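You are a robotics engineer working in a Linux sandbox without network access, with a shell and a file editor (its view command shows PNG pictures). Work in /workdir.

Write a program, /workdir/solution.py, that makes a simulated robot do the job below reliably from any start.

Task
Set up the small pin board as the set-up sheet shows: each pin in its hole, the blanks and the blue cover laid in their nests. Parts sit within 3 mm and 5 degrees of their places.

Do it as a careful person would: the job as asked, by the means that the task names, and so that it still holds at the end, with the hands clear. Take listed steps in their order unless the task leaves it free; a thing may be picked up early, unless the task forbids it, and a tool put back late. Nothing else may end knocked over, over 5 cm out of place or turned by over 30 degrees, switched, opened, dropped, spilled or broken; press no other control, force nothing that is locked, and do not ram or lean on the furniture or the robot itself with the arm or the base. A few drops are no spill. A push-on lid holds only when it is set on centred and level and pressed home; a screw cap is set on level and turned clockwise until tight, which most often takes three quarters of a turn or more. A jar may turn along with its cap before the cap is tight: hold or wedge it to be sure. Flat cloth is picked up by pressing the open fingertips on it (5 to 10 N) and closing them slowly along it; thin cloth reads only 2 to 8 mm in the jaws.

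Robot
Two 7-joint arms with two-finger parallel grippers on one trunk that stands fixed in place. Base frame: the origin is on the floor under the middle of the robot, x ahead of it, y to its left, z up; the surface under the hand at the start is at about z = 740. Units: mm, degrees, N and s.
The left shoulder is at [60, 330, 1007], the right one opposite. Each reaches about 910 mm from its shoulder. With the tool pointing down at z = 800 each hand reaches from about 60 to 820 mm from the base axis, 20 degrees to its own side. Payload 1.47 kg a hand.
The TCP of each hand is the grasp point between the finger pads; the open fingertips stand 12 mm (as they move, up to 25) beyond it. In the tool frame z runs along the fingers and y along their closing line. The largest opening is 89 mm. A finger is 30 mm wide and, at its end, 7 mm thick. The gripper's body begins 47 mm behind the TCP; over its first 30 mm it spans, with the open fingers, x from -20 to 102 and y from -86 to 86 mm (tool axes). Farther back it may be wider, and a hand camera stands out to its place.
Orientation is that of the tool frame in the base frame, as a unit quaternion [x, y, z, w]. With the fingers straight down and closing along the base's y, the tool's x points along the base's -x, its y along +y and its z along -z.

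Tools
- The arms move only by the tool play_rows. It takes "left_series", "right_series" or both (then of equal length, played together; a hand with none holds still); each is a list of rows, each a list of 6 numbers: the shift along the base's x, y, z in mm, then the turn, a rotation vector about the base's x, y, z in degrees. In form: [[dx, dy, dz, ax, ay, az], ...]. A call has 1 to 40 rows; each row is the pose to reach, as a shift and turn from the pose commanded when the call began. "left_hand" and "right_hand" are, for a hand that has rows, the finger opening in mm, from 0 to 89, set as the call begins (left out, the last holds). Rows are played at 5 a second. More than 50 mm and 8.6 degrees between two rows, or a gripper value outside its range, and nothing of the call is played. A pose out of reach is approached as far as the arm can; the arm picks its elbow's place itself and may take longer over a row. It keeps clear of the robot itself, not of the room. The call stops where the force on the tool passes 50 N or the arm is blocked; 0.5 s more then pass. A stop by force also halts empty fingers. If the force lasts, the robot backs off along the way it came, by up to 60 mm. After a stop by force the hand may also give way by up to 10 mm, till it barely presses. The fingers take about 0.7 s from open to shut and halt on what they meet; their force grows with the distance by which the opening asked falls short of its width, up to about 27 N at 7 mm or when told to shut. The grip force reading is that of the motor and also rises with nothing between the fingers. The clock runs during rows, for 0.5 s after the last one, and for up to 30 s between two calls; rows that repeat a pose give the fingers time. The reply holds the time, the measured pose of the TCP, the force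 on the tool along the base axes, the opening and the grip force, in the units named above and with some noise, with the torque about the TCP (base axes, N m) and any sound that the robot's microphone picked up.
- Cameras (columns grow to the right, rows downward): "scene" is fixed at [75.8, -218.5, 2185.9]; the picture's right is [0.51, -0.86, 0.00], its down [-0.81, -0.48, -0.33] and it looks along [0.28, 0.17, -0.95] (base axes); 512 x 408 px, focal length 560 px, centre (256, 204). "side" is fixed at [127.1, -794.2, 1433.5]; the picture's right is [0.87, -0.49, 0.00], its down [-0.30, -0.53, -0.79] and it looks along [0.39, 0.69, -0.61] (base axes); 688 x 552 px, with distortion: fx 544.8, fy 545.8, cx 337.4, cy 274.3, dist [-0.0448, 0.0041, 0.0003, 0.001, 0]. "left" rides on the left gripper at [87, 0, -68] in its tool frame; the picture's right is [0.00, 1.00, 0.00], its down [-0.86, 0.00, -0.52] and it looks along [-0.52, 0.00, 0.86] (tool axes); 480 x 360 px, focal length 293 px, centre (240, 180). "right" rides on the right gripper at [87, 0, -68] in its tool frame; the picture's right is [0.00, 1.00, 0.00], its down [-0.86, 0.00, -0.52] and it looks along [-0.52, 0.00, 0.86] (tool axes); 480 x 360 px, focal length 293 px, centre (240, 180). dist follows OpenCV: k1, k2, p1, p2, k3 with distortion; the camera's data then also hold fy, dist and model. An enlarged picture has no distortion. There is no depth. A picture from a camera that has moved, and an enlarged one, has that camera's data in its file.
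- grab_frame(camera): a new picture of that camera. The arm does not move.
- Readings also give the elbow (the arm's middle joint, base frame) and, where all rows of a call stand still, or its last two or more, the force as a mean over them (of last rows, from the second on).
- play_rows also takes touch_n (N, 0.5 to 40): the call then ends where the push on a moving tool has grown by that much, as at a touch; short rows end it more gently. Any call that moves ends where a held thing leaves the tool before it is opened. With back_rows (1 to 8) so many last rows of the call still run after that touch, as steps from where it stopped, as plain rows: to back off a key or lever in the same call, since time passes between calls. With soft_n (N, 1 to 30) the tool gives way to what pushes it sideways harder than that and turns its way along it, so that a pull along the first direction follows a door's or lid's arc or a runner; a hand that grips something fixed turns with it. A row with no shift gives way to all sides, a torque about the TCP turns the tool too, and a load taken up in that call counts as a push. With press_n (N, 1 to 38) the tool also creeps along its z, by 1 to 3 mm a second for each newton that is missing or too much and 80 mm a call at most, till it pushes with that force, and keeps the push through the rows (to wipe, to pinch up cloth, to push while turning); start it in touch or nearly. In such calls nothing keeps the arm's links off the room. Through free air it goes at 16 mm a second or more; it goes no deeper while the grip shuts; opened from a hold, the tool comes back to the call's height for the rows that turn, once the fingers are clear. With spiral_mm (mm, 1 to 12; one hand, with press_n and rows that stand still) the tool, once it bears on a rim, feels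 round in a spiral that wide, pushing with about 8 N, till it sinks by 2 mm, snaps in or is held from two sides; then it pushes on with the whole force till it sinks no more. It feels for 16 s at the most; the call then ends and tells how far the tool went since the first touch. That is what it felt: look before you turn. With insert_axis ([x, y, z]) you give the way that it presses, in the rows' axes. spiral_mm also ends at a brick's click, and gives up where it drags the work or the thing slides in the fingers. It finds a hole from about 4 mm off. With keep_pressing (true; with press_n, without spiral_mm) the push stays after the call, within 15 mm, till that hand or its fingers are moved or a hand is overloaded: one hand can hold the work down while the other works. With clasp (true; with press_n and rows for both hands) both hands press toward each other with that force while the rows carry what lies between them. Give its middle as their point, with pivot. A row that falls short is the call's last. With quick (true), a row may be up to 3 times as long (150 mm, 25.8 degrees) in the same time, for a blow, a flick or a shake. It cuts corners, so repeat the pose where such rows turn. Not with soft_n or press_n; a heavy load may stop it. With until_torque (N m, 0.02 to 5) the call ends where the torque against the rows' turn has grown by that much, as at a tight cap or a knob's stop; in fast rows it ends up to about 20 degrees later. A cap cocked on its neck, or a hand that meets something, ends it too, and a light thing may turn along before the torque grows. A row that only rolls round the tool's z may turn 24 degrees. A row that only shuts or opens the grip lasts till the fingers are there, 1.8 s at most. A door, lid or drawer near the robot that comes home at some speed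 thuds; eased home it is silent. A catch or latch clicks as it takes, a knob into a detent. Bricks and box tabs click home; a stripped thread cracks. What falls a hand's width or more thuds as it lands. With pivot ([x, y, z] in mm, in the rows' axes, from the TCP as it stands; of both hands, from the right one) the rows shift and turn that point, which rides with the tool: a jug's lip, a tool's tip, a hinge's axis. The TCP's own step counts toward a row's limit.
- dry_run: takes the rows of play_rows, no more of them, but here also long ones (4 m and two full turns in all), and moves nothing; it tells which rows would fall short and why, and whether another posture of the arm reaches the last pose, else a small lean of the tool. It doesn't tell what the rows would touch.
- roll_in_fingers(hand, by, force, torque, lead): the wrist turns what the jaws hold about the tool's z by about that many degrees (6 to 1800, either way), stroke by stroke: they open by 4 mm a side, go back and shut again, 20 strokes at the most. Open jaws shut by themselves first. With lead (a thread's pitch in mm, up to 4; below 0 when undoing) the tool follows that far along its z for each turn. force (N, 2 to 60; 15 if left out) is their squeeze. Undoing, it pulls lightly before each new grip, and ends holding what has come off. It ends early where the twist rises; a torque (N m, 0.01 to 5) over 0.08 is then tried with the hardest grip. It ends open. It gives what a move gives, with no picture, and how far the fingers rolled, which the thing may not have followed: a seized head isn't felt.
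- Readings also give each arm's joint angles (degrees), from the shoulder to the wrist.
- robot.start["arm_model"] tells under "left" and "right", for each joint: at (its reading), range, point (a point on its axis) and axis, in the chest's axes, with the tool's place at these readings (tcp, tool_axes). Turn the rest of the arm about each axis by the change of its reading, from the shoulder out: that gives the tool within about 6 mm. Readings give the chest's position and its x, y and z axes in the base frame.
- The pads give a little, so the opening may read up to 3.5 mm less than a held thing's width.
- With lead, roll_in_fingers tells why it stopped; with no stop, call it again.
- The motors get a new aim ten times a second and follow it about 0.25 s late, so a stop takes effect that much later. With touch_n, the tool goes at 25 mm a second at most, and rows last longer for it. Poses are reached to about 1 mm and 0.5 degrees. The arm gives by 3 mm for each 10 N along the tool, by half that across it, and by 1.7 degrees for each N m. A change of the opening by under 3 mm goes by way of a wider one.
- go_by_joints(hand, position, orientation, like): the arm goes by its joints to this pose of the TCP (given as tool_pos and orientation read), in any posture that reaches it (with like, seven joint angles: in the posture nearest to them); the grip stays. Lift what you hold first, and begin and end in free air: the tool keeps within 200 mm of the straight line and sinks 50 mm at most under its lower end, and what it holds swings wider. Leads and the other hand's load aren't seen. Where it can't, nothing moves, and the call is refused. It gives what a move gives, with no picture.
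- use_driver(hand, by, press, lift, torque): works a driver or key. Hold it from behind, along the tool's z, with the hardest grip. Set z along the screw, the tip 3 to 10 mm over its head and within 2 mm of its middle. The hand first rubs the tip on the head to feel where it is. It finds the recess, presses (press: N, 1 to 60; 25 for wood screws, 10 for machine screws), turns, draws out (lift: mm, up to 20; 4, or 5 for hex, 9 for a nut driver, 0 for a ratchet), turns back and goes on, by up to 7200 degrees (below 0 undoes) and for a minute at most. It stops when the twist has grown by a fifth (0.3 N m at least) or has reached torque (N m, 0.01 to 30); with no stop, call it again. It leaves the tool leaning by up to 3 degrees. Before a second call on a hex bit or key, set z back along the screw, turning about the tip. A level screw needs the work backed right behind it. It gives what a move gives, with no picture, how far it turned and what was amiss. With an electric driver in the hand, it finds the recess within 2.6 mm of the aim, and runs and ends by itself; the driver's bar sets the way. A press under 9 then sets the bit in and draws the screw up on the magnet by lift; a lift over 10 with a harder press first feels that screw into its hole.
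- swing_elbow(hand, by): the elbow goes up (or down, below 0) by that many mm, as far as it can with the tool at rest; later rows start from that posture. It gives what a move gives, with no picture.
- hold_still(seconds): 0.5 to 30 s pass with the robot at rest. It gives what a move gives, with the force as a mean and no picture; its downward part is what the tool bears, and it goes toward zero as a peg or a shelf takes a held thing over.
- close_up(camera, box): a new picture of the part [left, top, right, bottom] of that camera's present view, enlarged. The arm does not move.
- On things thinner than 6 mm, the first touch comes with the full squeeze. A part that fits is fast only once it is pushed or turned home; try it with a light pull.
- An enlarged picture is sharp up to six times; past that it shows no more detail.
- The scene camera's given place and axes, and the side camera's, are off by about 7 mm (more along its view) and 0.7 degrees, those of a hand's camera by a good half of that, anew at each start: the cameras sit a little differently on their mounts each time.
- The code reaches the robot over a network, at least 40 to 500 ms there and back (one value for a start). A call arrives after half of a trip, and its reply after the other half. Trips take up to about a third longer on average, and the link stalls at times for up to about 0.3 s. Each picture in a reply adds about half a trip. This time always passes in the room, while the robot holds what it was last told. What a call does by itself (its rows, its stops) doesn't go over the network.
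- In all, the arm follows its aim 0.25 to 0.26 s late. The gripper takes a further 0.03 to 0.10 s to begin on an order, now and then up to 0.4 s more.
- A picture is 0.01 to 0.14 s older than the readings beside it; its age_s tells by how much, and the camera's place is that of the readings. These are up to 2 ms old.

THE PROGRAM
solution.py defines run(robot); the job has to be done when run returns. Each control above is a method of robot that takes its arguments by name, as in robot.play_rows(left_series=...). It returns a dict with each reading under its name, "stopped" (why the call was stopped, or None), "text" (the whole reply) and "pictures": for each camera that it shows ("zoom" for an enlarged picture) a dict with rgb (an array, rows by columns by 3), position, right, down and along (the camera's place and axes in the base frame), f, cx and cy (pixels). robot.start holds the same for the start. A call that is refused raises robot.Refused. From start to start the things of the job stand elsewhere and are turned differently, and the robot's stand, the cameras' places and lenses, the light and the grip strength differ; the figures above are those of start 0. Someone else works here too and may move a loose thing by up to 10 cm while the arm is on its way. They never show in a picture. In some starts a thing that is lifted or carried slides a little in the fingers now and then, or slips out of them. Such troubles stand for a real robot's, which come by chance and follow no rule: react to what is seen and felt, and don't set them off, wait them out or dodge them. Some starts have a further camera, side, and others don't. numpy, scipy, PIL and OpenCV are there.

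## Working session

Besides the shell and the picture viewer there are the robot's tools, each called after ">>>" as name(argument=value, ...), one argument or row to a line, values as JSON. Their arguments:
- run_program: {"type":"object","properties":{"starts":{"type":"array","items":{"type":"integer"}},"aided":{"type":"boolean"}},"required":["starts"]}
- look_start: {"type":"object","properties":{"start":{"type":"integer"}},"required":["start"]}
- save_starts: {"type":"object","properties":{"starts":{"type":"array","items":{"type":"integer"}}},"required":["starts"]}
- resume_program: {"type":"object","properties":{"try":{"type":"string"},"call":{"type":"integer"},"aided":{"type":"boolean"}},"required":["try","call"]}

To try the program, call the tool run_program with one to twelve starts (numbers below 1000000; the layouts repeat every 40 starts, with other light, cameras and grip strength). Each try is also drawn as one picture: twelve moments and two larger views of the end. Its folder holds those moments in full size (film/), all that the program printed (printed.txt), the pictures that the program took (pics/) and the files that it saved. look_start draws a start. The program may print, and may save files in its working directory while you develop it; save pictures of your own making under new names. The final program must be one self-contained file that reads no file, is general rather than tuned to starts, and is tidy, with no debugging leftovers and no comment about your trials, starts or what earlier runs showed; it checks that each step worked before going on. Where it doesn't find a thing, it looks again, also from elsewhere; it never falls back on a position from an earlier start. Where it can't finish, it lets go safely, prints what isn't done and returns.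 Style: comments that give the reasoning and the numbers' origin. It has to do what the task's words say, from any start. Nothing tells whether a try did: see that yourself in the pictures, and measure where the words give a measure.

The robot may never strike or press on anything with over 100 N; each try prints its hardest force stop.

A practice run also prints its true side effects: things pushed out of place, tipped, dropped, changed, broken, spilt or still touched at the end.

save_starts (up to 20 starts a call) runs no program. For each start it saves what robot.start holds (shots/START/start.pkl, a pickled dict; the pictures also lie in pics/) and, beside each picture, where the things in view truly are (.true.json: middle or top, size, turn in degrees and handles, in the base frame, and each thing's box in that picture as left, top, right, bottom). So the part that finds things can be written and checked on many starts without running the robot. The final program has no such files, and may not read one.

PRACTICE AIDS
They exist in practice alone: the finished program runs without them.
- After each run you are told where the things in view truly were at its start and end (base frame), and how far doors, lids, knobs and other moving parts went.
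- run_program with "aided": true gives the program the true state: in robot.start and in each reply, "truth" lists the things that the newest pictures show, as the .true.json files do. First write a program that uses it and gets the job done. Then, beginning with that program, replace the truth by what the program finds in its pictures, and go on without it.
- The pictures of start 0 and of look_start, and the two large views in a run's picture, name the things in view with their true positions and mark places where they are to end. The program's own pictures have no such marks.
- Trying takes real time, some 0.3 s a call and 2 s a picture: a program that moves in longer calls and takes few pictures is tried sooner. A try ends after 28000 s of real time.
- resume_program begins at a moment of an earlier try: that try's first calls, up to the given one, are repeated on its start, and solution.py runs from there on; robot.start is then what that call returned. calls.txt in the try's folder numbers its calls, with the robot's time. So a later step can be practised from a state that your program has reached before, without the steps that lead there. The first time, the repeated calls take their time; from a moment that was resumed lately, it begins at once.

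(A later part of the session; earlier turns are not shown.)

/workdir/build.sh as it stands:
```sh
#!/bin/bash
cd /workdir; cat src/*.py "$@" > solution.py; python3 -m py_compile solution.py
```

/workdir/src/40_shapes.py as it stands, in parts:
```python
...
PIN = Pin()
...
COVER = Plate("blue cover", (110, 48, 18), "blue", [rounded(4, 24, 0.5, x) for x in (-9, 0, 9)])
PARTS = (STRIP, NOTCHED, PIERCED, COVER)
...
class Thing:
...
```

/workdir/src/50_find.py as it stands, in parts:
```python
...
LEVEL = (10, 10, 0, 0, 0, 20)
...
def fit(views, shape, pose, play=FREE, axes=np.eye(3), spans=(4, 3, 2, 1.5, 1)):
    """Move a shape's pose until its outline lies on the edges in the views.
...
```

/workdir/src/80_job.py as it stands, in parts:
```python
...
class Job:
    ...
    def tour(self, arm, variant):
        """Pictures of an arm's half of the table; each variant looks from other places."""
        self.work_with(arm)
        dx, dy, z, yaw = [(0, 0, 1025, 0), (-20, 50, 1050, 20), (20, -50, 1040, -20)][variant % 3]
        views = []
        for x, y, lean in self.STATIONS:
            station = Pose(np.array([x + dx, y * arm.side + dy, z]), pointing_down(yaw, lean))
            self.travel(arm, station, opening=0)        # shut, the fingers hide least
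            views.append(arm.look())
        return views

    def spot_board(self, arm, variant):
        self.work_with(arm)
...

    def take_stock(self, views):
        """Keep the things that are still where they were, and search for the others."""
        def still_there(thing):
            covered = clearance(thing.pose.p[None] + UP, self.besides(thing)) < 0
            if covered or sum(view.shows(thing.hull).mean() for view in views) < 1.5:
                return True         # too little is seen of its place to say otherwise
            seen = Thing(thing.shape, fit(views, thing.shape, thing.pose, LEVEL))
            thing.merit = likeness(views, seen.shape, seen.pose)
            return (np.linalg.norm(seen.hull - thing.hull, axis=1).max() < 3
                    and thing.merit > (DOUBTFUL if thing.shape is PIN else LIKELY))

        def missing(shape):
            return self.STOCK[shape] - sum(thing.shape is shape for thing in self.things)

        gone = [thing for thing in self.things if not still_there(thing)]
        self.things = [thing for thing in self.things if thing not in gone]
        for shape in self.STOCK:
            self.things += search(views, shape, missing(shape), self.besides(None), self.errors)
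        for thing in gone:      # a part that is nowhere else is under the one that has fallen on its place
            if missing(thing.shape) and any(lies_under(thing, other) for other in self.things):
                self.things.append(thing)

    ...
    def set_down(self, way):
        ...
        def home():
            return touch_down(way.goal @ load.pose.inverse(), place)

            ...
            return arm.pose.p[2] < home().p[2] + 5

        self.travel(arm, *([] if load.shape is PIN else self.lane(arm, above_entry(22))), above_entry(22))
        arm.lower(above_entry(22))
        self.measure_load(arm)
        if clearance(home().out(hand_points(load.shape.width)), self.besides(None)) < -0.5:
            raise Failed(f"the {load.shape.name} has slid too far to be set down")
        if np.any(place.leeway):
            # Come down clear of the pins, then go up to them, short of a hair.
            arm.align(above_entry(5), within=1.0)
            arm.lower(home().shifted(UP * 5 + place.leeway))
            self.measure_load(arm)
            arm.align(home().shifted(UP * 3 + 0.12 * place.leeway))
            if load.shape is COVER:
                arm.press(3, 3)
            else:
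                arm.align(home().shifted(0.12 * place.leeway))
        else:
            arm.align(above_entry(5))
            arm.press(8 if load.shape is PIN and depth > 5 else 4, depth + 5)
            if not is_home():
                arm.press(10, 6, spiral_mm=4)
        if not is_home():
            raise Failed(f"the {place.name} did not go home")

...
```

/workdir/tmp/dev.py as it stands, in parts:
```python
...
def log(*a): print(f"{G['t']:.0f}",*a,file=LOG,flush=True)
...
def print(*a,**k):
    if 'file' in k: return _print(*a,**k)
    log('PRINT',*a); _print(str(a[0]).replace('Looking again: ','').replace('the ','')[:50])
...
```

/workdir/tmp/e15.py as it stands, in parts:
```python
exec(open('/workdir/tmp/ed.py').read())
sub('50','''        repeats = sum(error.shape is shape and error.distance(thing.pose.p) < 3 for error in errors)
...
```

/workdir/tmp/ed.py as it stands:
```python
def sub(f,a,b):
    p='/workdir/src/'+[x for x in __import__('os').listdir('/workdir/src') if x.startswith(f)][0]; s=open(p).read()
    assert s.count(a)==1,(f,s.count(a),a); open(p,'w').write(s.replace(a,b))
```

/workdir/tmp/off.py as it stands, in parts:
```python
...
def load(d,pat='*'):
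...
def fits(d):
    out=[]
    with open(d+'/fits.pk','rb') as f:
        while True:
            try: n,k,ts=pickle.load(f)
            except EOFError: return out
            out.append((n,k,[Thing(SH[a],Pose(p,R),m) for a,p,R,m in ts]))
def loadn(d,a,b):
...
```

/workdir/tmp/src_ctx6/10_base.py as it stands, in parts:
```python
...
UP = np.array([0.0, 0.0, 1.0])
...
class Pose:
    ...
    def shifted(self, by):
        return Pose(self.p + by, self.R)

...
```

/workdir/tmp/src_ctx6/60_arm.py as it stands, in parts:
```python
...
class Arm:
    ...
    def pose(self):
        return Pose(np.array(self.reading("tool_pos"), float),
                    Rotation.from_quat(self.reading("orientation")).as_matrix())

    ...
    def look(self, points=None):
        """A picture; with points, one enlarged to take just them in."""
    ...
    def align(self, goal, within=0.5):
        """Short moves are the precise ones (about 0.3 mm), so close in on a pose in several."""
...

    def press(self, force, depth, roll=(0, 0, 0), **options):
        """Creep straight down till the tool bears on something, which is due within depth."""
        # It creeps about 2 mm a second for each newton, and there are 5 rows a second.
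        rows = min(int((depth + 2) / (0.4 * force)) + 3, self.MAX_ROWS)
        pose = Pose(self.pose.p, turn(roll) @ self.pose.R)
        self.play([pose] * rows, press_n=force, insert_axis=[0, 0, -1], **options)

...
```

View /workdir/tmp/a.png

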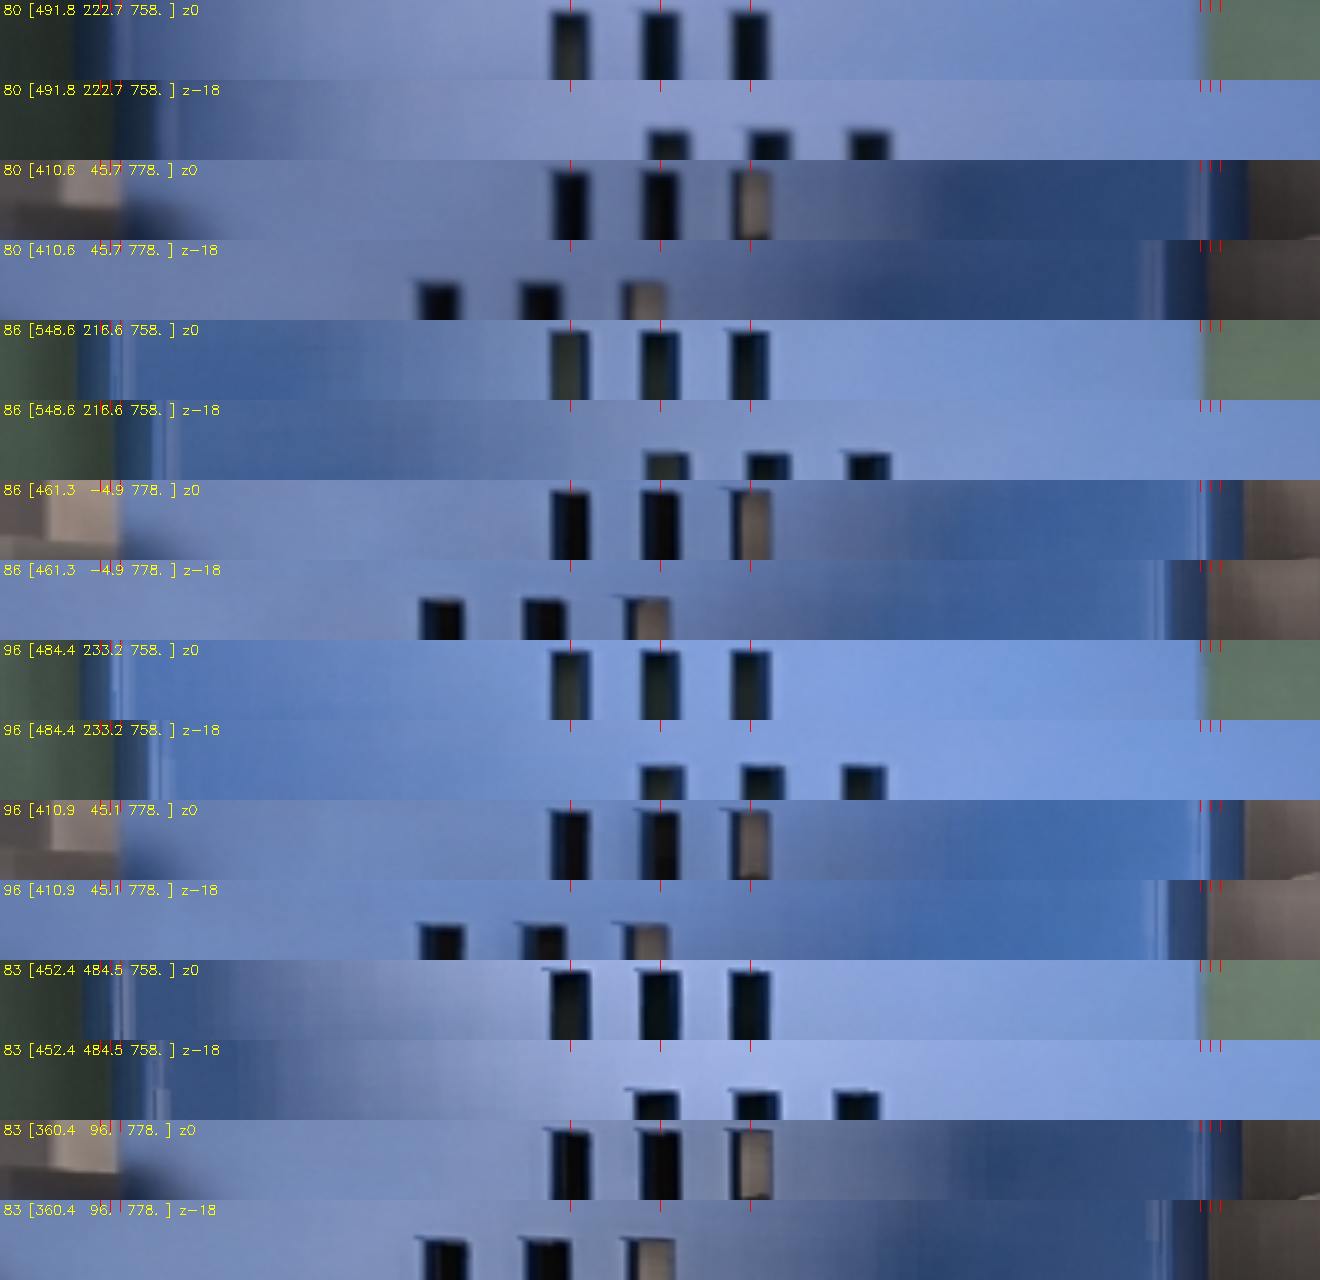

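```bash
cd /workdir && cat > tmp/fin.py <<'E'
# fin.py run : true offsets of the blanks in the last pictures of aided dev runs
import glob,pickle,sys,numpy as np
np.set_printoptions(suppress=True,precision=1,linewidth=250,floatmode='fixed',sign=' ')
for d in sorted(glob.glob(f'/workdir/runs/{sys.argv[1]}_start*')):
    w=open(d+'/log.txt').read().split('board')[-1].split(); b=(np.array(w[:2],float)/25).round()*25
    T={}
    for f in sorted(glob.glob(d+'/v*.pkl'))[-4:]:
        for t in pickle.load(open(f,'rb'))['truth'] or []: T[t['name']+str(np.round(t['centre']))]=t
    due={'strip':(64,92),'notched':(64,-92),'pierced':(-64,-80)}
    o=[]
    for k,v in due.items():
        for t in sorted((t for t in T.values() if k in t['name']),key=lambda t:t['centre'][2]): o.append(str(np.array(t['centre'][:2])-b-v))
    print(d.split('start')[1],*o)
E
python3 tmp/fin.py 028; python3 - <<'E'
import pickle
print(pickle.load(open('/workdir/runs/028_start80/v084.pkl','rb'))['truth'][-3:])
E
```

```text
80 [ 0.0  0.0] [ 0.0  0.0] [ 0.0 -1.0] [ 0.0 -1.0] [ 1.0  0.0]
81 [-1.0 -1.0] [ 0.0 -1.0] [-1.0 -1.0] [-1.0 -1.0] [ 1.0  0.0]
83 [ 0.0  0.0] [ 0.0  0.0] [ 0.0 -2.0] [ 0.0 -1.0] [ 0.0  0.0]
84 [-1.0 -1.0] [ 0.0  0.0] [ 0.0  0.0] [-1.0  0.0] [ 1.0  0.0]
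86 [ 0.0  0.0] [ 0.0  0.0] [ 0.0 -2.0] [ 0.0 -1.0] [ 1.0 -1.0]
87 [ 0.0 -1.0] [ 0.0 -1.0] [ 0.0 -1.0] [-1.0 -1.0] [ 0.0 -1.0]
89 [ 0.0  0.0] [-1.0  0.0] [-1.0 -1.0] [-1.0  0.0] [ 1.0 -1.0]
90 [ 0.0 -1.0] [ 0.0  0.0] [ 0.0  0.0] [ 0.0  0.0] [ 0.0  0.0]
91 [ 0.0 -1.0] [ 0.0  0.0] [ 0.0  0.0] [ 0.0  0.0] [ 0.0  0.0]
93 [ 0.0 -1.0] [ 0.0  0.0] [ 0.0 -1.0] [ 0.0 -1.0] [ 0.0 -1.0]
94 [ 0.0 -1.0] [ 0.0  0.0] [ 0.0  0.0] [-1.0 -1.0] [ 1.0 -1.0]
96 [ 0.0  0.0] [-1.0  0.0] [-1.0  0.0] [-1.0  0.0] [ 0.0  0.0]
[{'name': 'notched blank', 'centre': [539.0, -143.0, 763.0], 'size': [104.0, 48.0, 2.0], 'yaw': -90.0, 'tilt': 0, 'foot_top_z': [762.0, 764.0]}, {'name': 'notched blank', 'centre': [539.0, -143.0, 761.0], 'size': [104.0, 48.0, 2.0], 'yaw': -90.0, 'tilt': 0, 'foot_top_z': [760.0, 762.0]}, {'name': 'pierced blank', 'centre': [412.0, -130.0, 761.0], 'size': [128.0, 48.0, 2.0], 'yaw': -90.0, 'tilt': 0, 'foot_top_z': [760.0, 762.0]}]
```

```bash
cd /workdir && cat > tmp/w4.py <<'E'
exec(open('/workdir/tmp/off.py').read())
np.set_printoptions(precision=1,floatmode='fixed',sign=' ')
for d in sorted(glob.glob('/workdir/runs/028_start*')):
    n,k,T=fits(d)[-1]; V=loadn(d,n-3,n); o=[]; pm=0
    for t in T:
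        if t.shape in PARTS or t.shape is PIN:
            s=Thing(t.shape,fit(V,t.shape,t.pose,LEVEL)); m=np.linalg.norm(s.hull-t.hull,axis=1).max()
            if t.shape is PIN: pm=max(pm,m)
            else: o.append(f"{t.shape.name[0]}{(s.pose.p-t.pose.p)[:2]}{m:.1f}")
    print(d.split('start')[1],f'pins {pm:.1f}',*o)
E
python3 tmp/w4.py
```

```text
80 pins 0.7 s[ 0.5  0.8]1.1 s[ 0.5  0.6]0.9 n[ 0.3 -0.1]1.4 n[ 0.1  0.7]0.7 p[-0.3  0.3]0.4 b[ 0.1  0.6]0.9
81 pins 0.9 s[ 0.4  0.4]1.4 s[-0.4  0.3]0.7 n[ 0.5 -0.0]0.8 n[-0.3  0.2]0.5 p[-0.2  0.7]0.9 b[-0.2  0.5]0.6
83 pins 0.5 s[ 0.3  0.6]0.8 s[-0.1 -0.1]0.2 n[ 0.6 -1.7]2.3 n[-0.2 -0.1]0.4 p[-0.4  0.0]0.5 b[ 0.1  0.0]0.1
84 pins 0.9 s[ 0.4  0.7]1.6 s[ 0.2 -0.0]0.3 n[ 0.2 -0.8]0.8 n[ 0.1 -0.2]0.3 p[ 0.5  0.2]0.7 b[ 0.1 -0.1]0.2
86 pins 0.9 s[-0.1  0.1]0.1 s[-0.4 -0.6]1.0 n[ 0.3  0.5]0.6 n[-0.2 -0.9]1.2 p[-0.1 -0.0]0.2 b[-0.3 -0.7]0.9
87 pins 0.7 s[ 1.0 -0.2]1.4 s[ 0.1 -0.1]0.2 n[ 0.3  0.1]0.5 n[ 0.2  0.5]0.5 p[-0.1  0.3]0.5 b[ 0.6  0.8]1.3
89 pins 0.7 s[-0.2  0.0]0.3 s[ 0.2 -0.1]0.3 n[ 0.1 -0.0]0.8 n[ 0.2 -0.4]0.6 p[ 0.5 -0.1]0.6 b[ 0.4 -0.4]0.6
90 pins 0.6 s[-0.2  0.7]0.8 s[-0.0  0.1]0.1 n[ 0.5 -0.1]1.2 n[ 0.1  0.4]0.5 p[ 0.2  0.7]0.8 b[ 0.0  0.3]0.4
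91 pins 0.5 s[ 0.0  0.6]0.7 s[ 0.0 -0.1]0.1 n[ 0.3 -0.6]0.8 n[ 0.4  0.1]0.5 p[ 0.4  0.0]0.6 b[-0.2 -0.2]0.5
93 pins 1.0 s[ 0.3  1.0]1.1 s[ 0.3  0.1]0.4 n[ 0.6  0.2]0.9 n[-0.2  0.3]0.5 p[ 0.4  0.9]1.0 b[ 0.4  0.2]0.6
94 pins 0.7 s[ 0.4  0.6]1.3 s[-0.3  0.2]0.4 n[-0.3 -1.0]1.2 n[-0.3 -0.9]0.9 p[-0.1  0.4]0.5 b[ 0.4  0.0]0.6
96 pins 0.9 s[-0.5  0.3]0.6 s[-0.6 -0.3]0.8 n[-0.4 -1.0]1.5 n[-0.7 -0.5]0.9 p[ 0.2 -0.0]0.3 b[-0.0 -0.6]0.6
```

```bash
cd /workdir && cp -r src tmp/src_ctx7 && cat tmp/ed.py && python3 - <<'E'
exec(open('/workdir/tmp/ed.py').read())
sub('60','''    def press(self, force, depth, roll=(0, 0, 0), **options):
        """Creep straight down till the tool bears on something, which is due within depth."""''','''    def press(self, force, depth, way=-UP, roll=(0, 0, 0), **options):
        """Creep straight on till the tool bears on something, which is due within depth."""''')
sub('60','insert_axis=[0, 0, -1]','insert_axis=way.tolist()')
sub('80','''            # Come down clear of the pins, then go up to them, short of a hair.
''','''            # Come down clear of the pins, then go up to them. The pads centre the part across its
            # width, but its end is only seen, to about 1 mm: so the end pin is felt for.
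''')
sub('80','''            arm.align(home().shifted(UP * 3 + 0.12 * place.leeway))
            if load.shape is COVER:
                arm.press(3, 3)
            else:
                arm.align(home().shifted(0.12 * place.leeway))
''','''            for height in (3,) if load.shape is COVER else (3, 0):
                arm.align(home().shifted(UP * height + 0.12 * place.leeway))
            arm.press(1.5, 1.5, way=-place.pose.R[:, 0])
            if load.shape is COVER:
                arm.press(3, 3)
''')
sub('80','''    def take_stock(self, views):
        """Keep the things that are still where they were, and search for the others."""''','''    def take_stock(self, views, within=3.0):
        """Keep the things that are still where they were, and search for the others."""''')
sub('80',"axis=1).max() < 3\n","axis=1).max() < within\n")
sub('80','''            views.append(arm.look())
        self.take_stock(views)

    def run''','''            views.append(arm.look())
        self.take_stock(views, within=1.8)      # two pixels from this height

    def run''')
E
./build.sh tmp/dev.py
```

```text
def sub(f,a,b):
    p='/workdir/src/'+[x for x in __import__('os').listdir('/workdir/src') if x.startswith(f)][0]; s=open(p).read()
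    assert s.count(a)==1,(f,s.count(a),a); open(p,'w').write(s.replace(a,b))
```

>>> run_program(
  starts=[44,46,49,61,63,65,67,70,72,73,76,77],
  aided=true,
)

```text
start 44: the program ran to its end; ended at 1079 s after 602 calls; force stops 0; side effects: none; picture: runs/029_start44/film.png
truly, at the start (base frame, mm): nest pin middle [579.0, 266.0, 771.0], turned -88.0 degrees; nest pin middle [510.0, 356.0, 771.0], turned -155.0 degrees; nest pin middle [362.0, 348.0, 771.0], turned -139.0 degrees; nest pin middle [362.0, -195.0, 771.0], turned 24.0 degrees; nest pin middle [389.0, -15.0, 771.0], turned 56.0 degrees; nest pin middle [663.0, 192.0, 771.0], turned 170.0 degrees; nest pin middle [640.0, 263.0, 771.0], turned 58.0 degrees; nest pin middle [427.0, 315.0, 771.0], turned 85.0 degrees; nest pin middle [527.0, 125.0, 771.0], turned 99.0 degrees; nest pin middle [530.0, 312.0, 771.0], turned 138.0 degrees; nest pin middle [660.0, 13.0, 771.0], turned 3.0 degrees; strip blank middle [370.0, -399.0, 761.0], turned -108.0 degrees; strip blank middle [522.0, -448.0, 761.0], turned -108.0 degrees; notched blank middle [446.0, -423.0, 761.0], turned -108.0 degrees; notched blank middle [598.0, -473.0, 761.0], turned -108.0 degrees; pierced blank middle [593.0, 161.0, 761.0], turned -88.0 degrees
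truly, at the end (base frame, mm): nest pin middle [493.0, -22.0, 778.0], turned -111.0 degrees; nest pin middle [621.0, -22.0, 778.0], turned -171.0 degrees; nest pin middle [461.0, -278.0, 778.0], turned -139.0 degrees; nest pin middle [589.0, -182.0, 778.0], turned 18.0 degrees; nest pin middle [621.0, -214.0, 778.0], turned 60.0 degrees; nest pin middle [621.0, -86.0, 778.0], turned 169.0 degrees; nest pin middle [589.0, 10.0, 778.0], turned 49.0 degrees; nest pin middle [493.0, -86.0, 778.0], turned 83.0 degrees; nest pin middle [621.0, -278.0, 778.0], turned 98.0 degrees; nest pin middle [461.0, 10.0, 778.0], turned 125.0 degrees; nest pin middle [461.0, -182.0, 778.0], turned 9.0 degrees; strip blank middle [589.0, -58.0, 763.0], turned -90.0 degrees; strip blank middle [568.0, -63.0, 761.0], turned -87.0 degrees; notched blank middle [446.0, -423.0, 761.0], turned -108.0 degrees; notched blank middle [598.0, -473.0, 761.0], turned -108.0 degrees; pierced blank middle [593.0, 161.0, 761.0], turned -88.0 degrees
strip blank slipped out of fingers
no way found to place strip blank
no way found to place strip blank
no way found to place strip blank
no way found to place strip blank
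no way found to place strip blank
Not done: strip blank, second strip blank, notched

start 46: the program ran to its end; ended at 831 s after 462 calls; force stops 0; side effects: none; picture: runs/029_start46/film.png
truly, at the start (base frame, mm): nest pin middle [320.0, 49.0, 771.0], turned 90.0 degrees; nest pin middle [328.0, 247.0, 771.0], turned -56.0 degrees; nest pin middle [468.0, 390.0, 771.0], turned 169.0 degrees; nest pin middle [569.0, 315.0, 771.0], turned 67.0 degrees; nest pin middle [348.0, 375.0, 771.0], turned -50.0 degrees; nest pin middle [511.0, 372.0, 771.0], turned -172.0 degrees; nest pin middle [358.0, -23.0, 771.0], turned -144.0 degrees; nest pin middle [358.0, 76.0, 771.0], turned 166.0 degrees; nest pin middle [516.0, 307.0, 771.0], turned -3.0 degrees; nest pin middle [429.0, 28.0, 778.0], turned -143.0 degrees; nest pin middle [690.0, 90.0, 771.0], turned 45.0 degrees; strip blank middle [407.0, -422.0, 761.0], turned -107.0 degrees; strip blank middle [560.0, -467.0, 761.0], turned -107.0 degrees; notched blank middle [483.0, -444.0, 761.0], turned -107.0 degrees; notched blank middle [637.0, -490.0, 761.0], turned -107.0 degrees; pierced blank middle [637.0, 189.0, 761.0], turned -93.0 degrees
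truly, at the end (base frame, mm): nest pin middle [621.0, -164.0, 778.0], turned 84.0 degrees; nest pin middle [461.0, -228.0, 778.0], turned -51.0 degrees; nest pin middle [621.0, 28.0, 778.0], turned 169.0 degrees; nest pin middle [621.0, -36.0, 778.0], turned 74.0 degrees; nest pin middle [493.0, 28.0, 778.0], turned -74.0 degrees; nest pin middle [589.0, 60.0, 778.0], turned -169.0 degrees; nest pin middle [589.0, -132.0, 778.0], turned -140.0 degrees; nest pin middle [621.0, -228.0, 778.0], turned 167.0 degrees; nest pin middle [461.0, 61.0, 778.0], turned -15.0 degrees; nest pin middle [461.0, -132.0, 778.0], turned -142.0 degrees; nest pin middle [493.0, -36.0, 778.0], turned 37.0 degrees; strip blank middle [589.0, -9.0, 761.0], turned -91.0 degrees; strip blank middle [588.0, -8.0, 763.0], turned -90.0 degrees; notched blank middle [589.0, -193.0, 761.0], turned -90.0 degrees; notched blank middle [589.0, -193.0, 763.0], turned -90.0 degrees; pierced blank middle [461.0, -180.0, 761.0], turned -91.0 degrees
CRASH TypeError("<lambda>() got an unexpected keyword argument 'within'")

start 49: the program ran to its end; ended at 1213 s after 700 calls; force stops 0; side effects: none; picture: runs/029_start49/film.png
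truly, at the start (base frame, mm): nest pin middle [220.0, -89.0, 771.0], turned -38.0 degrees; nest pin middle [268.0, 132.0, 771.0], turned 38.0 degrees; nest pin middle [583.0, 191.0, 771.0], turned 170.0 degrees; nest pin middle [224.0, 264.0, 748.0], turned -99.0 degrees; nest pin middle [225.0, 327.0, 771.0], turned -147.0 degrees; nest pin middle [361.0, 46.0, 778.0], turned 24.0 degrees; nest pin middle [543.0, 361.0, 771.0], turned -41.0 degrees; nest pin middle [259.0, -222.0, 771.0], turned 139.0 degrees; nest pin middle [402.0, 431.0, 771.0], turned 176.0 degrees; nest pin middle [486.0, 375.0, 771.0], turned 109.0 degrees; nest pin middle [433.0, 182.0, 748.0], turned 88.0 degrees; strip blank middle [247.0, -340.0, 761.0], turned -98.0 degrees; strip blank middle [405.0, -362.0, 761.0], turned -98.0 degrees; notched blank middle [326.0, -351.0, 761.0], turned -98.0 degrees; notched blank middle [485.0, -373.0, 761.0], turned -98.0 degrees; pierced blank middle [514.0, 258.0, 761.0], turned -87.0 degrees
truly, at the end (base frame, mm): nest pin middle [521.0, -114.0, 778.0], turned -32.0 degrees; nest pin middle [361.0, -82.0, 778.0], turned 32.0 degrees; nest pin middle [393.0, 14.0, 778.0], turned 170.0 degrees; nest pin middle [489.0, 110.0, 778.0], turned 79.0 degrees; nest pin middle [361.0, -178.0, 778.0], turned -141.0 degrees; nest pin middle [521.0, -178.0, 778.0], turned 24.0 degrees; nest pin middle [521.0, 14.0, 778.0], turned -56.0 degrees; nest pin middle [489.0, -82.0, 778.0], turned 146.0 degrees; nest pin middle [361.0, 110.0, 778.0], turned 164.0 degrees; nest pin middle [393.0, 78.0, 778.0], turned 83.0 degrees; nest pin middle [521.0, 78.0, 778.0], turned 170.0 degrees; strip blank middle [488.0, 42.0, 763.0], turned -91.0 degrees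; strip blank middle [488.0, 41.0, 761.0], turned -91.0 degrees; notched blank middle [489.0, -143.0, 763.0], turned -90.0 degrees; notched blank middle [488.0, -142.0, 761.0], turned -90.0 degrees; pierced blank middle [361.0, -130.0, 761.0], turned -89.0 degrees
pin slipped out of fingers
pin slipped out of fingers
CRASH TypeError("<lambda>() got an unexpected keyword argument 'within'")

start 61: the program ran to its end; ended at 910 s after 560 calls; force stops 0; side effects: none; picture: runs/029_start61/film.png
truly, at the start (base frame, mm): nest pin middle [275.0, 315.0, 771.0], turned 4.0 degrees; nest pin middle [353.0, 296.0, 771.0], turned -142.0 degrees; nest pin middle [289.0, -152.0, 771.0], turned 92.0 degrees; nest pin middle [308.0, 315.0, 771.0], turned -78.0 degrees; nest pin middle [291.0, 278.0, 771.0], turned -135.0 degrees; nest pin middle [299.0, -28.0, 771.0], turned 81.0 degrees; nest pin middle [338.0, -39.0, 771.0], turned -170.0 degrees; nest pin middle [302.0, 44.0, 771.0], turned -128.0 degrees; nest pin middle [478.0, 201.0, 748.0], turned 87.0 degrees; nest pin middle [311.0, -76.0, 771.0], turned 171.0 degrees; nest pin middle [663.0, -102.0, 771.0], turned 180.0 degrees; strip blank middle [321.0, -464.0, 761.0], turned -110.0 degrees; strip blank middle [471.0, -519.0, 761.0], turned -110.0 degrees; notched blank middle [396.0, -492.0, 761.0], turned -110.0 degrees; notched blank middle [546.0, -547.0, 761.0], turned -110.0 degrees; pierced blank middle [585.0, 118.0, 761.0], turned -114.0 degrees
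truly, at the end (base frame, mm): nest pin middle [411.0, 11.0, 778.0], turned 10.0 degrees; nest pin middle [571.0, -22.0, 778.0], turned -154.0 degrees; nest pin middle [539.0, -182.0, 778.0], turned 101.0 degrees; nest pin middle [571.0, -86.0, 778.0], turned -78.0 degrees; nest pin middle [443.0, -22.0, 778.0], turned -135.0 degrees; nest pin middle [571.0, -278.0, 778.0], turned 81.0 degrees; nest pin middle [411.0, -182.0, 778.0], turned -170.0 degrees; nest pin middle [411.0, -278.0, 778.0], turned -142.0 degrees; nest pin middle [539.0, 10.0, 778.0], turned 79.0 degrees; nest pin middle [571.0, -214.0, 778.0], turned 121.0 degrees; nest pin middle [443.0, -86.0, 778.0], turned -173.0 degrees; strip blank middle [540.0, -60.0, 761.0], turned -90.0 degrees; strip blank middle [539.0, -68.0, 763.0], turned -90.0 degrees; notched blank middle [539.0, -244.0, 761.0], turned -90.0 degrees; notched blank middle [538.0, -253.0, 763.0], turned -89.0 degrees; pierced blank middle [412.0, -230.0, 761.0], turned 90.0 degrees
CRASH TypeError("<lambda>() got an unexpected keyword argument 'within'")

start 63: the program ran to its end; ended at 946 s after 552 calls; force stops 0; side effects: none; picture: runs/029_start63/film.png
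truly, at the start (base frame, mm): nest pin middle [478.0, 491.0, 771.0], turned -57.0 degrees; nest pin middle [547.0, 294.0, 771.0], turned -60.0 degrees; nest pin middle [437.0, 449.0, 771.0], turned 114.0 degrees; nest pin middle [337.0, 40.0, 771.0], turned 94.0 degrees; nest pin middle [535.0, 251.0, 771.0], turned 70.0 degrees; nest pin middle [528.0, 322.0, 748.0], turned -90.0 degrees; nest pin middle [390.0, 172.0, 771.0], turned -7.0 degrees; nest pin middle [621.0, 96.0, 778.0], turned 127.0 degrees; nest pin middle [346.0, 120.0, 771.0], turned -145.0 degrees; nest pin middle [342.0, 165.0, 771.0], turned -11.0 degrees; nest pin middle [693.0, 170.0, 771.0], turned 22.0 degrees; strip blank middle [405.0, -408.0, 761.0], turned -60.0 degrees; strip blank middle [545.0, -329.0, 761.0], turned -60.0 degrees; notched blank middle [475.0, -368.0, 761.0], turned -60.0 degrees; notched blank middle [614.0, -289.0, 761.0], turned -60.0 degrees; pierced blank middle [665.0, 299.0, 761.0], turned -83.0 degrees
truly, at the end (base frame, mm): nest pin middle [621.0, 64.0, 778.0], turned -56.0 degrees; nest pin middle [493.0, 64.0, 778.0], turned -73.0 degrees; nest pin middle [461.0, 161.0, 778.0], turned 116.0 degrees; nest pin middle [589.0, -32.0, 778.0], turned 88.0 degrees; nest pin middle [461.0, -128.0, 778.0], turned 72.0 degrees; nest pin middle [589.0, 160.0, 778.0], turned -7.0 degrees; nest pin middle [461.0, -32.0, 778.0], turned -16.0 degrees; nest pin middle [621.0, 128.0, 778.0], turned 103.0 degrees; nest pin middle [621.0, -64.0, 778.0], turned -122.0 degrees; nest pin middle [621.0, -128.0, 778.0], turned 0.0 degrees; nest pin middle [493.0, 128.0, 778.0], turned 13.0 degrees; strip blank middle [588.0, 92.0, 763.0], turned 90.0 degrees; strip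 blank middle [589.0, 91.0, 761.0], turned 90.0 degrees; notched blank middle [589.0, -92.0, 763.0], turned -90.0 degrees; notched blank middle [589.0, -93.0, 761.0], turned -90.0 degrees; pierced blank middle [461.0, -81.0, 761.0], turned -90.0 degrees
pin slipped out of fingers
CRASH TypeError("<lambda>() got an unexpected keyword argument 'within'")

start 65: the program ran to its end; ended at 982 s after 627 calls; force stops 0; side effects: none; picture: runs/029_start65/film.png
truly, at the start (base frame, mm): nest pin middle [551.0, 175.0, 771.0], turned -111.0 degrees; nest pin middle [493.0, 312.0, 771.0], turned 80.0 degrees; nest pin middle [637.0, 268.0, 771.0], turned 137.0 degrees; nest pin middle [302.0, -194.0, 771.0], turned 87.0 degrees; nest pin middle [494.0, 399.0, 771.0], turned 126.0 degrees; nest pin middle [293.0, -47.0, 771.0], turned 47.0 degrees; nest pin middle [327.0, 429.0, 771.0], turned -23.0 degrees; nest pin middle [517.0, 464.0, 771.0], turned 109.0 degrees; nest pin middle [508.0, 229.0, 771.0], turned -9.0 degrees; nest pin middle [282.0, 186.0, 771.0], turned 127.0 degrees; nest pin middle [475.0, -50.0, 778.0], turned 179.0 degrees; strip blank middle [367.0, -416.0, 761.0], turned -82.0 degrees; strip blank middle [525.0, -393.0, 761.0], turned -82.0 degrees; notched blank middle [446.0, -404.0, 761.0], turned -82.0 degrees; notched blank middle [604.0, -381.0, 761.0], turned -82.0 degrees; pierced blank middle [580.0, 270.0, 761.0], turned -90.0 degrees
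truly, at the end (base frame, mm): nest pin middle [411.0, -178.0, 778.0], turned -142.0 degrees; nest pin middle [443.0, 78.0, 778.0], turned 43.0 degrees; nest pin middle [571.0, 14.0, 778.0], turned 103.0 degrees; nest pin middle [539.0, -82.0, 778.0], turned 79.0 degrees; nest pin middle [571.0, 78.0, 778.0], turned 119.0 degrees; nest pin middle [572.0, -114.0, 778.0], turned 32.0 degrees; nest pin middle [411.0, 111.0, 778.0], turned -34.0 degrees; nest pin middle [539.0, 110.0, 778.0], turned 61.0 degrees; nest pin middle [443.0, 14.0, 778.0], turned -10.0 degrees; nest pin middle [411.0, -82.0, 778.0], turned 127.0 degrees; nest pin middle [571.0, -178.0, 778.0], turned 169.0 degrees; strip blank middle [540.0, 41.0, 763.0], turned -90.0 degrees; strip blank middle [539.0, 41.0, 761.0], turned 89.0 degrees; notched blank middle [539.0, -142.0, 763.0], turned -91.0 degrees; notched blank middle [539.0, -145.0, 761.0], turned -90.0 degrees; pierced blank middle [411.0, -131.0, 761.0], turned -91.0 degrees
pin is not where it was
CRASH TypeError("<lambda>() got an unexpected keyword argument 'within'")

start 67: the program ran to its end; ended at 899 s after 578 calls; force stops 0; side effects: none; picture: runs/029_start67/film.png
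truly, at the start (base frame, mm): nest pin middle [476.0, 437.0, 771.0], turned 1.0 degrees; nest pin middle [744.0, 223.0, 771.0], turned 125.0 degrees; nest pin middle [588.0, 110.0, 771.0], turned -174.0 degrees; nest pin middle [763.0, 10.0, 771.0], turned 94.0 degrees; nest pin middle [361.0, 253.0, 771.0], turned 64.0 degrees; nest pin middle [715.0, 319.0, 771.0], turned 69.0 degrees; nest pin middle [411.0, 17.0, 771.0], turned -150.0 degrees; nest pin middle [753.0, 88.0, 771.0], turned -155.0 degrees; nest pin middle [599.0, 381.0, 771.0], turned -164.0 degrees; nest pin middle [418.0, 88.0, 771.0], turned 168.0 degrees; nest pin middle [455.0, 388.0, 771.0], turned -170.0 degrees; strip blank middle [480.0, -449.0, 761.0], turned -84.0 degrees; strip blank middle [639.0, -431.0, 761.0], turned -84.0 degrees; notched blank middle [560.0, -440.0, 761.0], turned -84.0 degrees; notched blank middle [719.0, -423.0, 761.0], turned -84.0 degrees; pierced blank middle [680.0, 220.0, 761.0], turned -90.0 degrees
truly, at the end (base frame, mm): nest pin middle [511.0, 61.0, 778.0], turned -11.0 degrees; nest pin middle [671.0, -36.0, 778.0], turned 123.0 degrees; nest pin middle [511.0, -132.0, 778.0], turned -174.0 degrees; nest pin middle [511.0, -228.0, 778.0], turned 100.0 degrees; nest pin middle [671.0, -228.0, 778.0], turned 56.0 degrees; nest pin middle [639.0, 60.0, 778.0], turned 71.0 degrees; nest pin middle [639.0, -132.0, 778.0], turned -147.0 degrees; nest pin middle [543.0, -36.0, 778.0], turned -161.0 degrees; nest pin middle [671.0, 28.0, 778.0], turned -172.0 degrees; nest pin middle [671.0, -164.0, 778.0], turned 154.0 degrees; nest pin middle [543.0, 28.0, 778.0], turned 153.0 degrees; strip blank middle [639.0, -9.0, 763.0], turned -90.0 degrees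; strip blank middle [639.0, -9.0, 761.0], turned 90.0 degrees; notched blank middle [639.0, -194.0, 763.0], turned -90.0 degrees; notched blank middle [639.0, -193.0, 761.0], turned -90.0 degrees; pierced blank middle [512.0, -180.0, 761.0], turned -90.0 degrees
CRASH TypeError("<lambda>() got an unexpected keyword argument 'within'")

start 70: the program ran to its end; ended at 991 s after 500 calls; force stops 0; side effects: none; picture: runs/029_start70/film.png
truly, at the start (base frame, mm): nest pin middle [342.0, 265.0, 771.0], turned -144.0 degrees; nest pin middle [422.0, 247.0, 748.0], turned -2.0 degrees; nest pin middle [541.0, 43.0, 771.0], turned -159.0 degrees; nest pin middle [558.0, 244.0, 771.0], turned -36.0 degrees; nest pin middle [680.0, 15.0, 771.0], turned 29.0 degrees; nest pin middle [328.0, 184.0, 771.0], turned 28.0 degrees; nest pin middle [322.0, 72.0, 771.0], turned -30.0 degrees; nest pin middle [310.0, 134.0, 771.0], turned 167.0 degrees; nest pin middle [621.0, 67.0, 771.0], turned 176.0 degrees; nest pin middle [348.0, -37.0, 771.0], turned 14.0 degrees; nest pin middle [337.0, -239.0, 771.0], turned 131.0 degrees; strip blank middle [421.0, -487.0, 761.0], turned -114.0 degrees; strip blank middle [567.0, -552.0, 761.0], turned -114.0 degrees; notched blank middle [494.0, -520.0, 761.0], turned -114.0 degrees; notched blank middle [640.0, -584.0, 761.0], turned -114.0 degrees; pierced blank middle [622.0, 170.0, 761.0], turned -97.0 degrees
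truly, at the end (base frame, mm): nest pin middle [493.0, -72.0, 778.0], turned -165.0 degrees; nest pin middle [589.0, -40.0, 778.0], turned -79.0 degrees; nest pin middle [493.0, -136.0, 778.0], turned -153.0 degrees; nest pin middle [621.0, -72.0, 778.0], turned -30.0 degrees; nest pin middle [621.0, -136.0, 778.0], turned 30.0 degrees; nest pin middle [461.0, -328.0, 778.0], turned 34.0 degrees; nest pin middle [621.0, -328.0, 778.0], turned -36.0 degrees; nest pin middle [461.0, -232.0, 778.0], turned 167.0 degrees; nest pin middle [461.0, -39.0, 778.0], turned 169.0 degrees; nest pin middle [621.0, -264.0, 778.0], turned 14.0 degrees; nest pin middle [589.0, -232.0, 778.0], turned 140.0 degrees; strip blank middle [588.0, -109.0, 761.0], turned -90.0 degrees; strip blank middle [589.0, -108.0, 763.0], turned -90.0 degrees; notched blank middle [589.0, -293.0, 761.0], turned -90.0 degrees; notched blank middle [589.0, -292.0, 763.0], turned -90.0 degrees; pierced blank middle [462.0, -280.0, 761.0], turned -90.0 degrees
CRASH TypeError("<lambda>() got an unexpected keyword argument 'within'")

start 72: the program ran to its end; ended at 915 s after 479 calls; force stops 0; side effects: none; picture: runs/029_start72/film.png
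truly, at the start (base frame, mm): nest pin middle [343.0, 393.0, 771.0], turned -78.0 degrees; nest pin middle [236.0, 102.0, 771.0], turned -7.0 degrees; nest pin middle [270.0, 36.0, 771.0], turned 172.0 degrees; nest pin middle [229.0, -29.0, 771.0], turned 9.0 degrees; nest pin middle [245.0, 363.0, 771.0], turned -64.0 degrees; nest pin middle [430.0, 437.0, 771.0], turned 3.0 degrees; nest pin middle [238.0, -82.0, 771.0], turned 177.0 degrees; nest pin middle [321.0, 350.0, 771.0], turned -117.0 degrees; nest pin middle [587.0, 0.0, 771.0], turned -110.0 degrees; nest pin middle [594.0, 93.0, 771.0], turned -141.0 degrees; nest pin middle [428.0, 159.0, 771.0], turned -43.0 degrees; strip blank middle [268.0, -415.0, 761.0], turned -97.0 degrees; strip blank middle [426.0, -435.0, 761.0], turned -97.0 degrees; notched blank middle [347.0, -425.0, 761.0], turned -97.0 degrees; notched blank middle [506.0, -444.0, 761.0], turned -97.0 degrees; pierced blank middle [573.0, 206.0, 761.0], turned -100.0 degrees
truly, at the end (base frame, mm): nest pin middle [521.0, 28.0, 778.0], turned -71.0 degrees; nest pin middle [361.0, -132.0, 778.0], turned -13.0 degrees; nest pin middle [521.0, -228.0, 778.0], turned 166.0 degrees; nest pin middle [521.0, -164.0, 778.0], turned 15.0 degrees; nest pin middle [361.0, 61.0, 778.0], turned -61.0 degrees; nest pin middle [489.0, 60.0, 778.0], turned 11.0 degrees; nest pin middle [489.0, -132.0, 778.0], turned -172.0 degrees; nest pin middle [521.0, -36.0, 778.0], turned -116.0 degrees; nest pin middle [393.0, -36.0, 778.0], turned -104.0 degrees; nest pin middle [393.0, 28.0, 778.0], turned 178.0 degrees; nest pin middle [361.0, -228.0, 778.0], turned -43.0 degrees; strip blank middle [488.0, -9.0, 763.0], turned -92.0 degrees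; strip blank middle [489.0, -9.0, 761.0], turned 90.0 degrees; notched blank middle [489.0, -192.0, 763.0], turned -90.0 degrees; notched blank middle [489.0, -192.0, 761.0], turned -90.0 degrees; pierced blank middle [361.0, -180.0, 761.0], turned -90.0 degrees
CRASH TypeError("<lambda>() got an unexpected keyword argument 'within'")

start 73: the program ran to its end; ended at 822 s after 542 calls; force stops 0; side effects: none; picture: runs/029_start73/film.png
truly, at the start (base frame, mm): nest pin middle [470.0, 282.0, 771.0], turned -88.0 degrees; nest pin middle [369.0, -124.0, 771.0], turned -180.0 degrees; nest pin middle [362.0, -205.0, 771.0], turned 170.0 degrees; nest pin middle [694.0, 146.0, 771.0], turned 80.0 degrees; nest pin middle [679.0, -7.0, 771.0], turned 163.0 degrees; nest pin middle [535.0, 207.0, 771.0], turned 118.0 degrees; nest pin middle [328.0, 149.0, 771.0], turned -73.0 degrees; nest pin middle [676.0, -148.0, 771.0], turned -68.0 degrees; nest pin middle [581.0, 262.0, 771.0], turned 43.0 degrees; nest pin middle [329.0, -68.0, 771.0], turned -32.0 degrees; nest pin middle [355.0, -6.0, 771.0], turned 99.0 degrees; strip blank middle [345.0, -485.0, 761.0], turned -92.0 degrees; strip blank middle [505.0, -490.0, 761.0], turned -92.0 degrees; notched blank middle [425.0, -488.0, 761.0], turned -92.0 degrees; notched blank middle [585.0, -493.0, 761.0], turned -92.0 degrees; pierced blank middle [630.0, 120.0, 761.0], turned -90.0 degrees
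truly, at the end (base frame, mm): nest pin middle [621.0, -136.0, 778.0], turned -73.0 degrees; nest pin middle [621.0, -264.0, 778.0], turned -179.0 degrees; nest pin middle [589.0, -232.0, 778.0], turned 169.0 degrees; nest pin middle [589.0, -40.0, 778.0], turned 81.0 degrees; nest pin middle [493.0, -72.0, 778.0], turned 156.0 degrees; nest pin middle [461.0, -39.0, 778.0], turned 91.0 degrees; nest pin middle [461.0, -328.0, 778.0], turned -73.0 degrees; nest pin middle [493.0, -136.0, 778.0], turned -74.0 degrees; nest pin middle [621.0, -72.0, 778.0], turned 49.0 degrees; nest pin middle [621.0, -328.0, 778.0], turned -38.0 degrees; nest pin middle [461.0, -232.0, 778.0], turned 93.0 degrees; strip blank middle [588.0, -108.0, 763.0], turned -90.0 degrees; strip blank middle [588.0, -108.0, 761.0], turned 90.0 degrees; notched blank middle [589.0, -293.0, 763.0], turned -90.0 degrees; notched blank middle [589.0, -293.0, 761.0], turned -90.0 degrees; pierced blank middle [461.0, -280.0, 761.0], turned -90.0 degrees
CRASH TypeError("<lambda>() got an unexpected keyword argument 'within'")

start 76: the program ran to its end; ended at 904 s after 523 calls; force stops 0; side effects: none; picture: runs/029_start76/film.png
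truly, at the start (base frame, mm): nest pin middle [658.0, 28.0, 771.0], turned -14.0 degrees; nest pin middle [417.0, -1.0, 748.0], turned 73.0 degrees; nest pin middle [398.0, -98.0, 771.0], turned 10.0 degrees; nest pin middle [576.0, 238.0, 771.0], turned -149.0 degrees; nest pin middle [438.0, 315.0, 771.0], turned -162.0 degrees; nest pin middle [501.0, 331.0, 771.0], turned -96.0 degrees; nest pin middle [521.0, 242.0, 771.0], turned -66.0 degrees; nest pin middle [482.0, 246.0, 748.0], turned -2.0 degrees; nest pin middle [479.0, -40.0, 778.0], turned -130.0 degrees; nest pin middle [370.0, 181.0, 771.0], turned 14.0 degrees; nest pin middle [585.0, 32.0, 771.0], turned -152.0 degrees; strip blank middle [471.0, -550.0, 761.0], turned -71.0 degrees; strip blank middle [622.0, -499.0, 761.0], turned -71.0 degrees; notched blank middle [547.0, -525.0, 761.0], turned -71.0 degrees; notched blank middle [698.0, -473.0, 761.0], turned -71.0 degrees; pierced blank middle [697.0, 165.0, 761.0], turned -92.0 degrees
truly, at the end (base frame, mm): nest pin middle [544.0, -136.0, 778.0], turned -21.0 degrees; nest pin middle [511.0, -328.0, 778.0], turned -104.0 degrees; nest pin middle [639.0, -232.0, 778.0], turned 9.0 degrees; nest pin middle [671.0, -136.0, 778.0], turned -143.0 degrees; nest pin middle [511.0, -39.0, 778.0], turned -170.0 degrees; nest pin middle [671.0, -72.0, 778.0], turned -164.0 degrees; nest pin middle [543.0, -72.0, 778.0], turned -97.0 degrees; nest pin middle [639.0, -40.0, 778.0], turned 124.0 degrees; nest pin middle [671.0, -264.0, 778.0], turned -137.0 degrees; nest pin middle [671.0, -328.0, 778.0], turned 11.0 degrees; nest pin middle [511.0, -232.0, 778.0], turned -145.0 degrees; strip blank middle [639.0, -108.0, 763.0], turned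 90.0 degrees; strip blank middle [639.0, -109.0, 761.0], turned -90.0 degrees; notched blank middle [639.0, -292.0, 763.0], turned -90.0 degrees; notched blank middle [639.0, -293.0, 761.0], turned -90.0 degrees; pierced blank middle [511.0, -280.0, 761.0], turned -90.0 degrees
CRASH TypeError("<lambda>() got an unexpected keyword argument 'within'")

start 77: the program ran to its end; ended at 990 s after 532 calls; force stops 0; side effects: none; picture: runs/029_start77/film.png
truly, at the start (base frame, mm): nest pin middle [350.0, 354.0, 771.0], turned 67.0 degrees; nest pin middle [246.0, -30.0, 771.0], turned 114.0 degrees; nest pin middle [304.0, 327.0, 771.0], turned -174.0 degrees; nest pin middle [265.0, -84.0, 771.0], turned -159.0 degrees; nest pin middle [509.0, 334.0, 771.0], turned 53.0 degrees; nest pin middle [272.0, 37.0, 771.0], turned -15.0 degrees; nest pin middle [428.0, 185.0, 766.0], turned -87.0 degrees; nest pin middle [217.0, 54.0, 771.0], turned -68.0 degrees; nest pin middle [438.0, 71.0, 771.0], turned 174.0 degrees; nest pin middle [425.0, 338.0, 771.0], turned -158.0 degrees; nest pin middle [451.0, 232.0, 771.0], turned 6.0 degrees; strip blank middle [291.0, -472.0, 761.0], turned -104.0 degrees; strip blank middle [447.0, -510.0, 761.0], turned -104.0 degrees; notched blank middle [369.0, -491.0, 761.0], turned -104.0 degrees; notched blank middle [524.0, -529.0, 761.0], turned -104.0 degrees; pierced blank middle [532.0, 220.0, 761.0], turned -84.0 degrees
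truly, at the end (base frame, mm): nest pin middle [361.0, 11.0, 778.0], turned 33.0 degrees; nest pin middle [521.0, -214.0, 778.0], turned 101.0 degrees; nest pin middle [393.0, -22.0, 778.0], turned 170.0 degrees; nest pin middle [489.0, -182.0, 778.0], turned -169.0 degrees; nest pin middle [521.0, -22.0, 778.0], turned 38.0 degrees; nest pin middle [361.0, -182.0, 778.0], turned -14.0 degrees; nest pin middle [489.0, 10.0, 778.0], turned 11.0 degrees; nest pin middle [521.0, -278.0, 778.0], turned -81.0 degrees; nest pin middle [361.0, -278.0, 778.0], turned 169.0 degrees; nest pin middle [521.0, -86.0, 778.0], turned -165.0 degrees; nest pin middle [393.0, -86.0, 778.0], turned 1.0 degrees; strip blank middle [489.0, -70.0, 763.0], turned -90.0 degrees; strip blank middle [489.0, -59.0, 761.0], turned -90.0 degrees; notched blank middle [489.0, -243.0, 761.0], turned -90.0 degrees; notched blank middle [489.0, -242.0, 763.0], turned -90.0 degrees; pierced blank middle [361.0, -231.0, 761.0], turned -90.0 degrees
CRASH TypeError("<lambda>() got an unexpected keyword argument 'within'")
```

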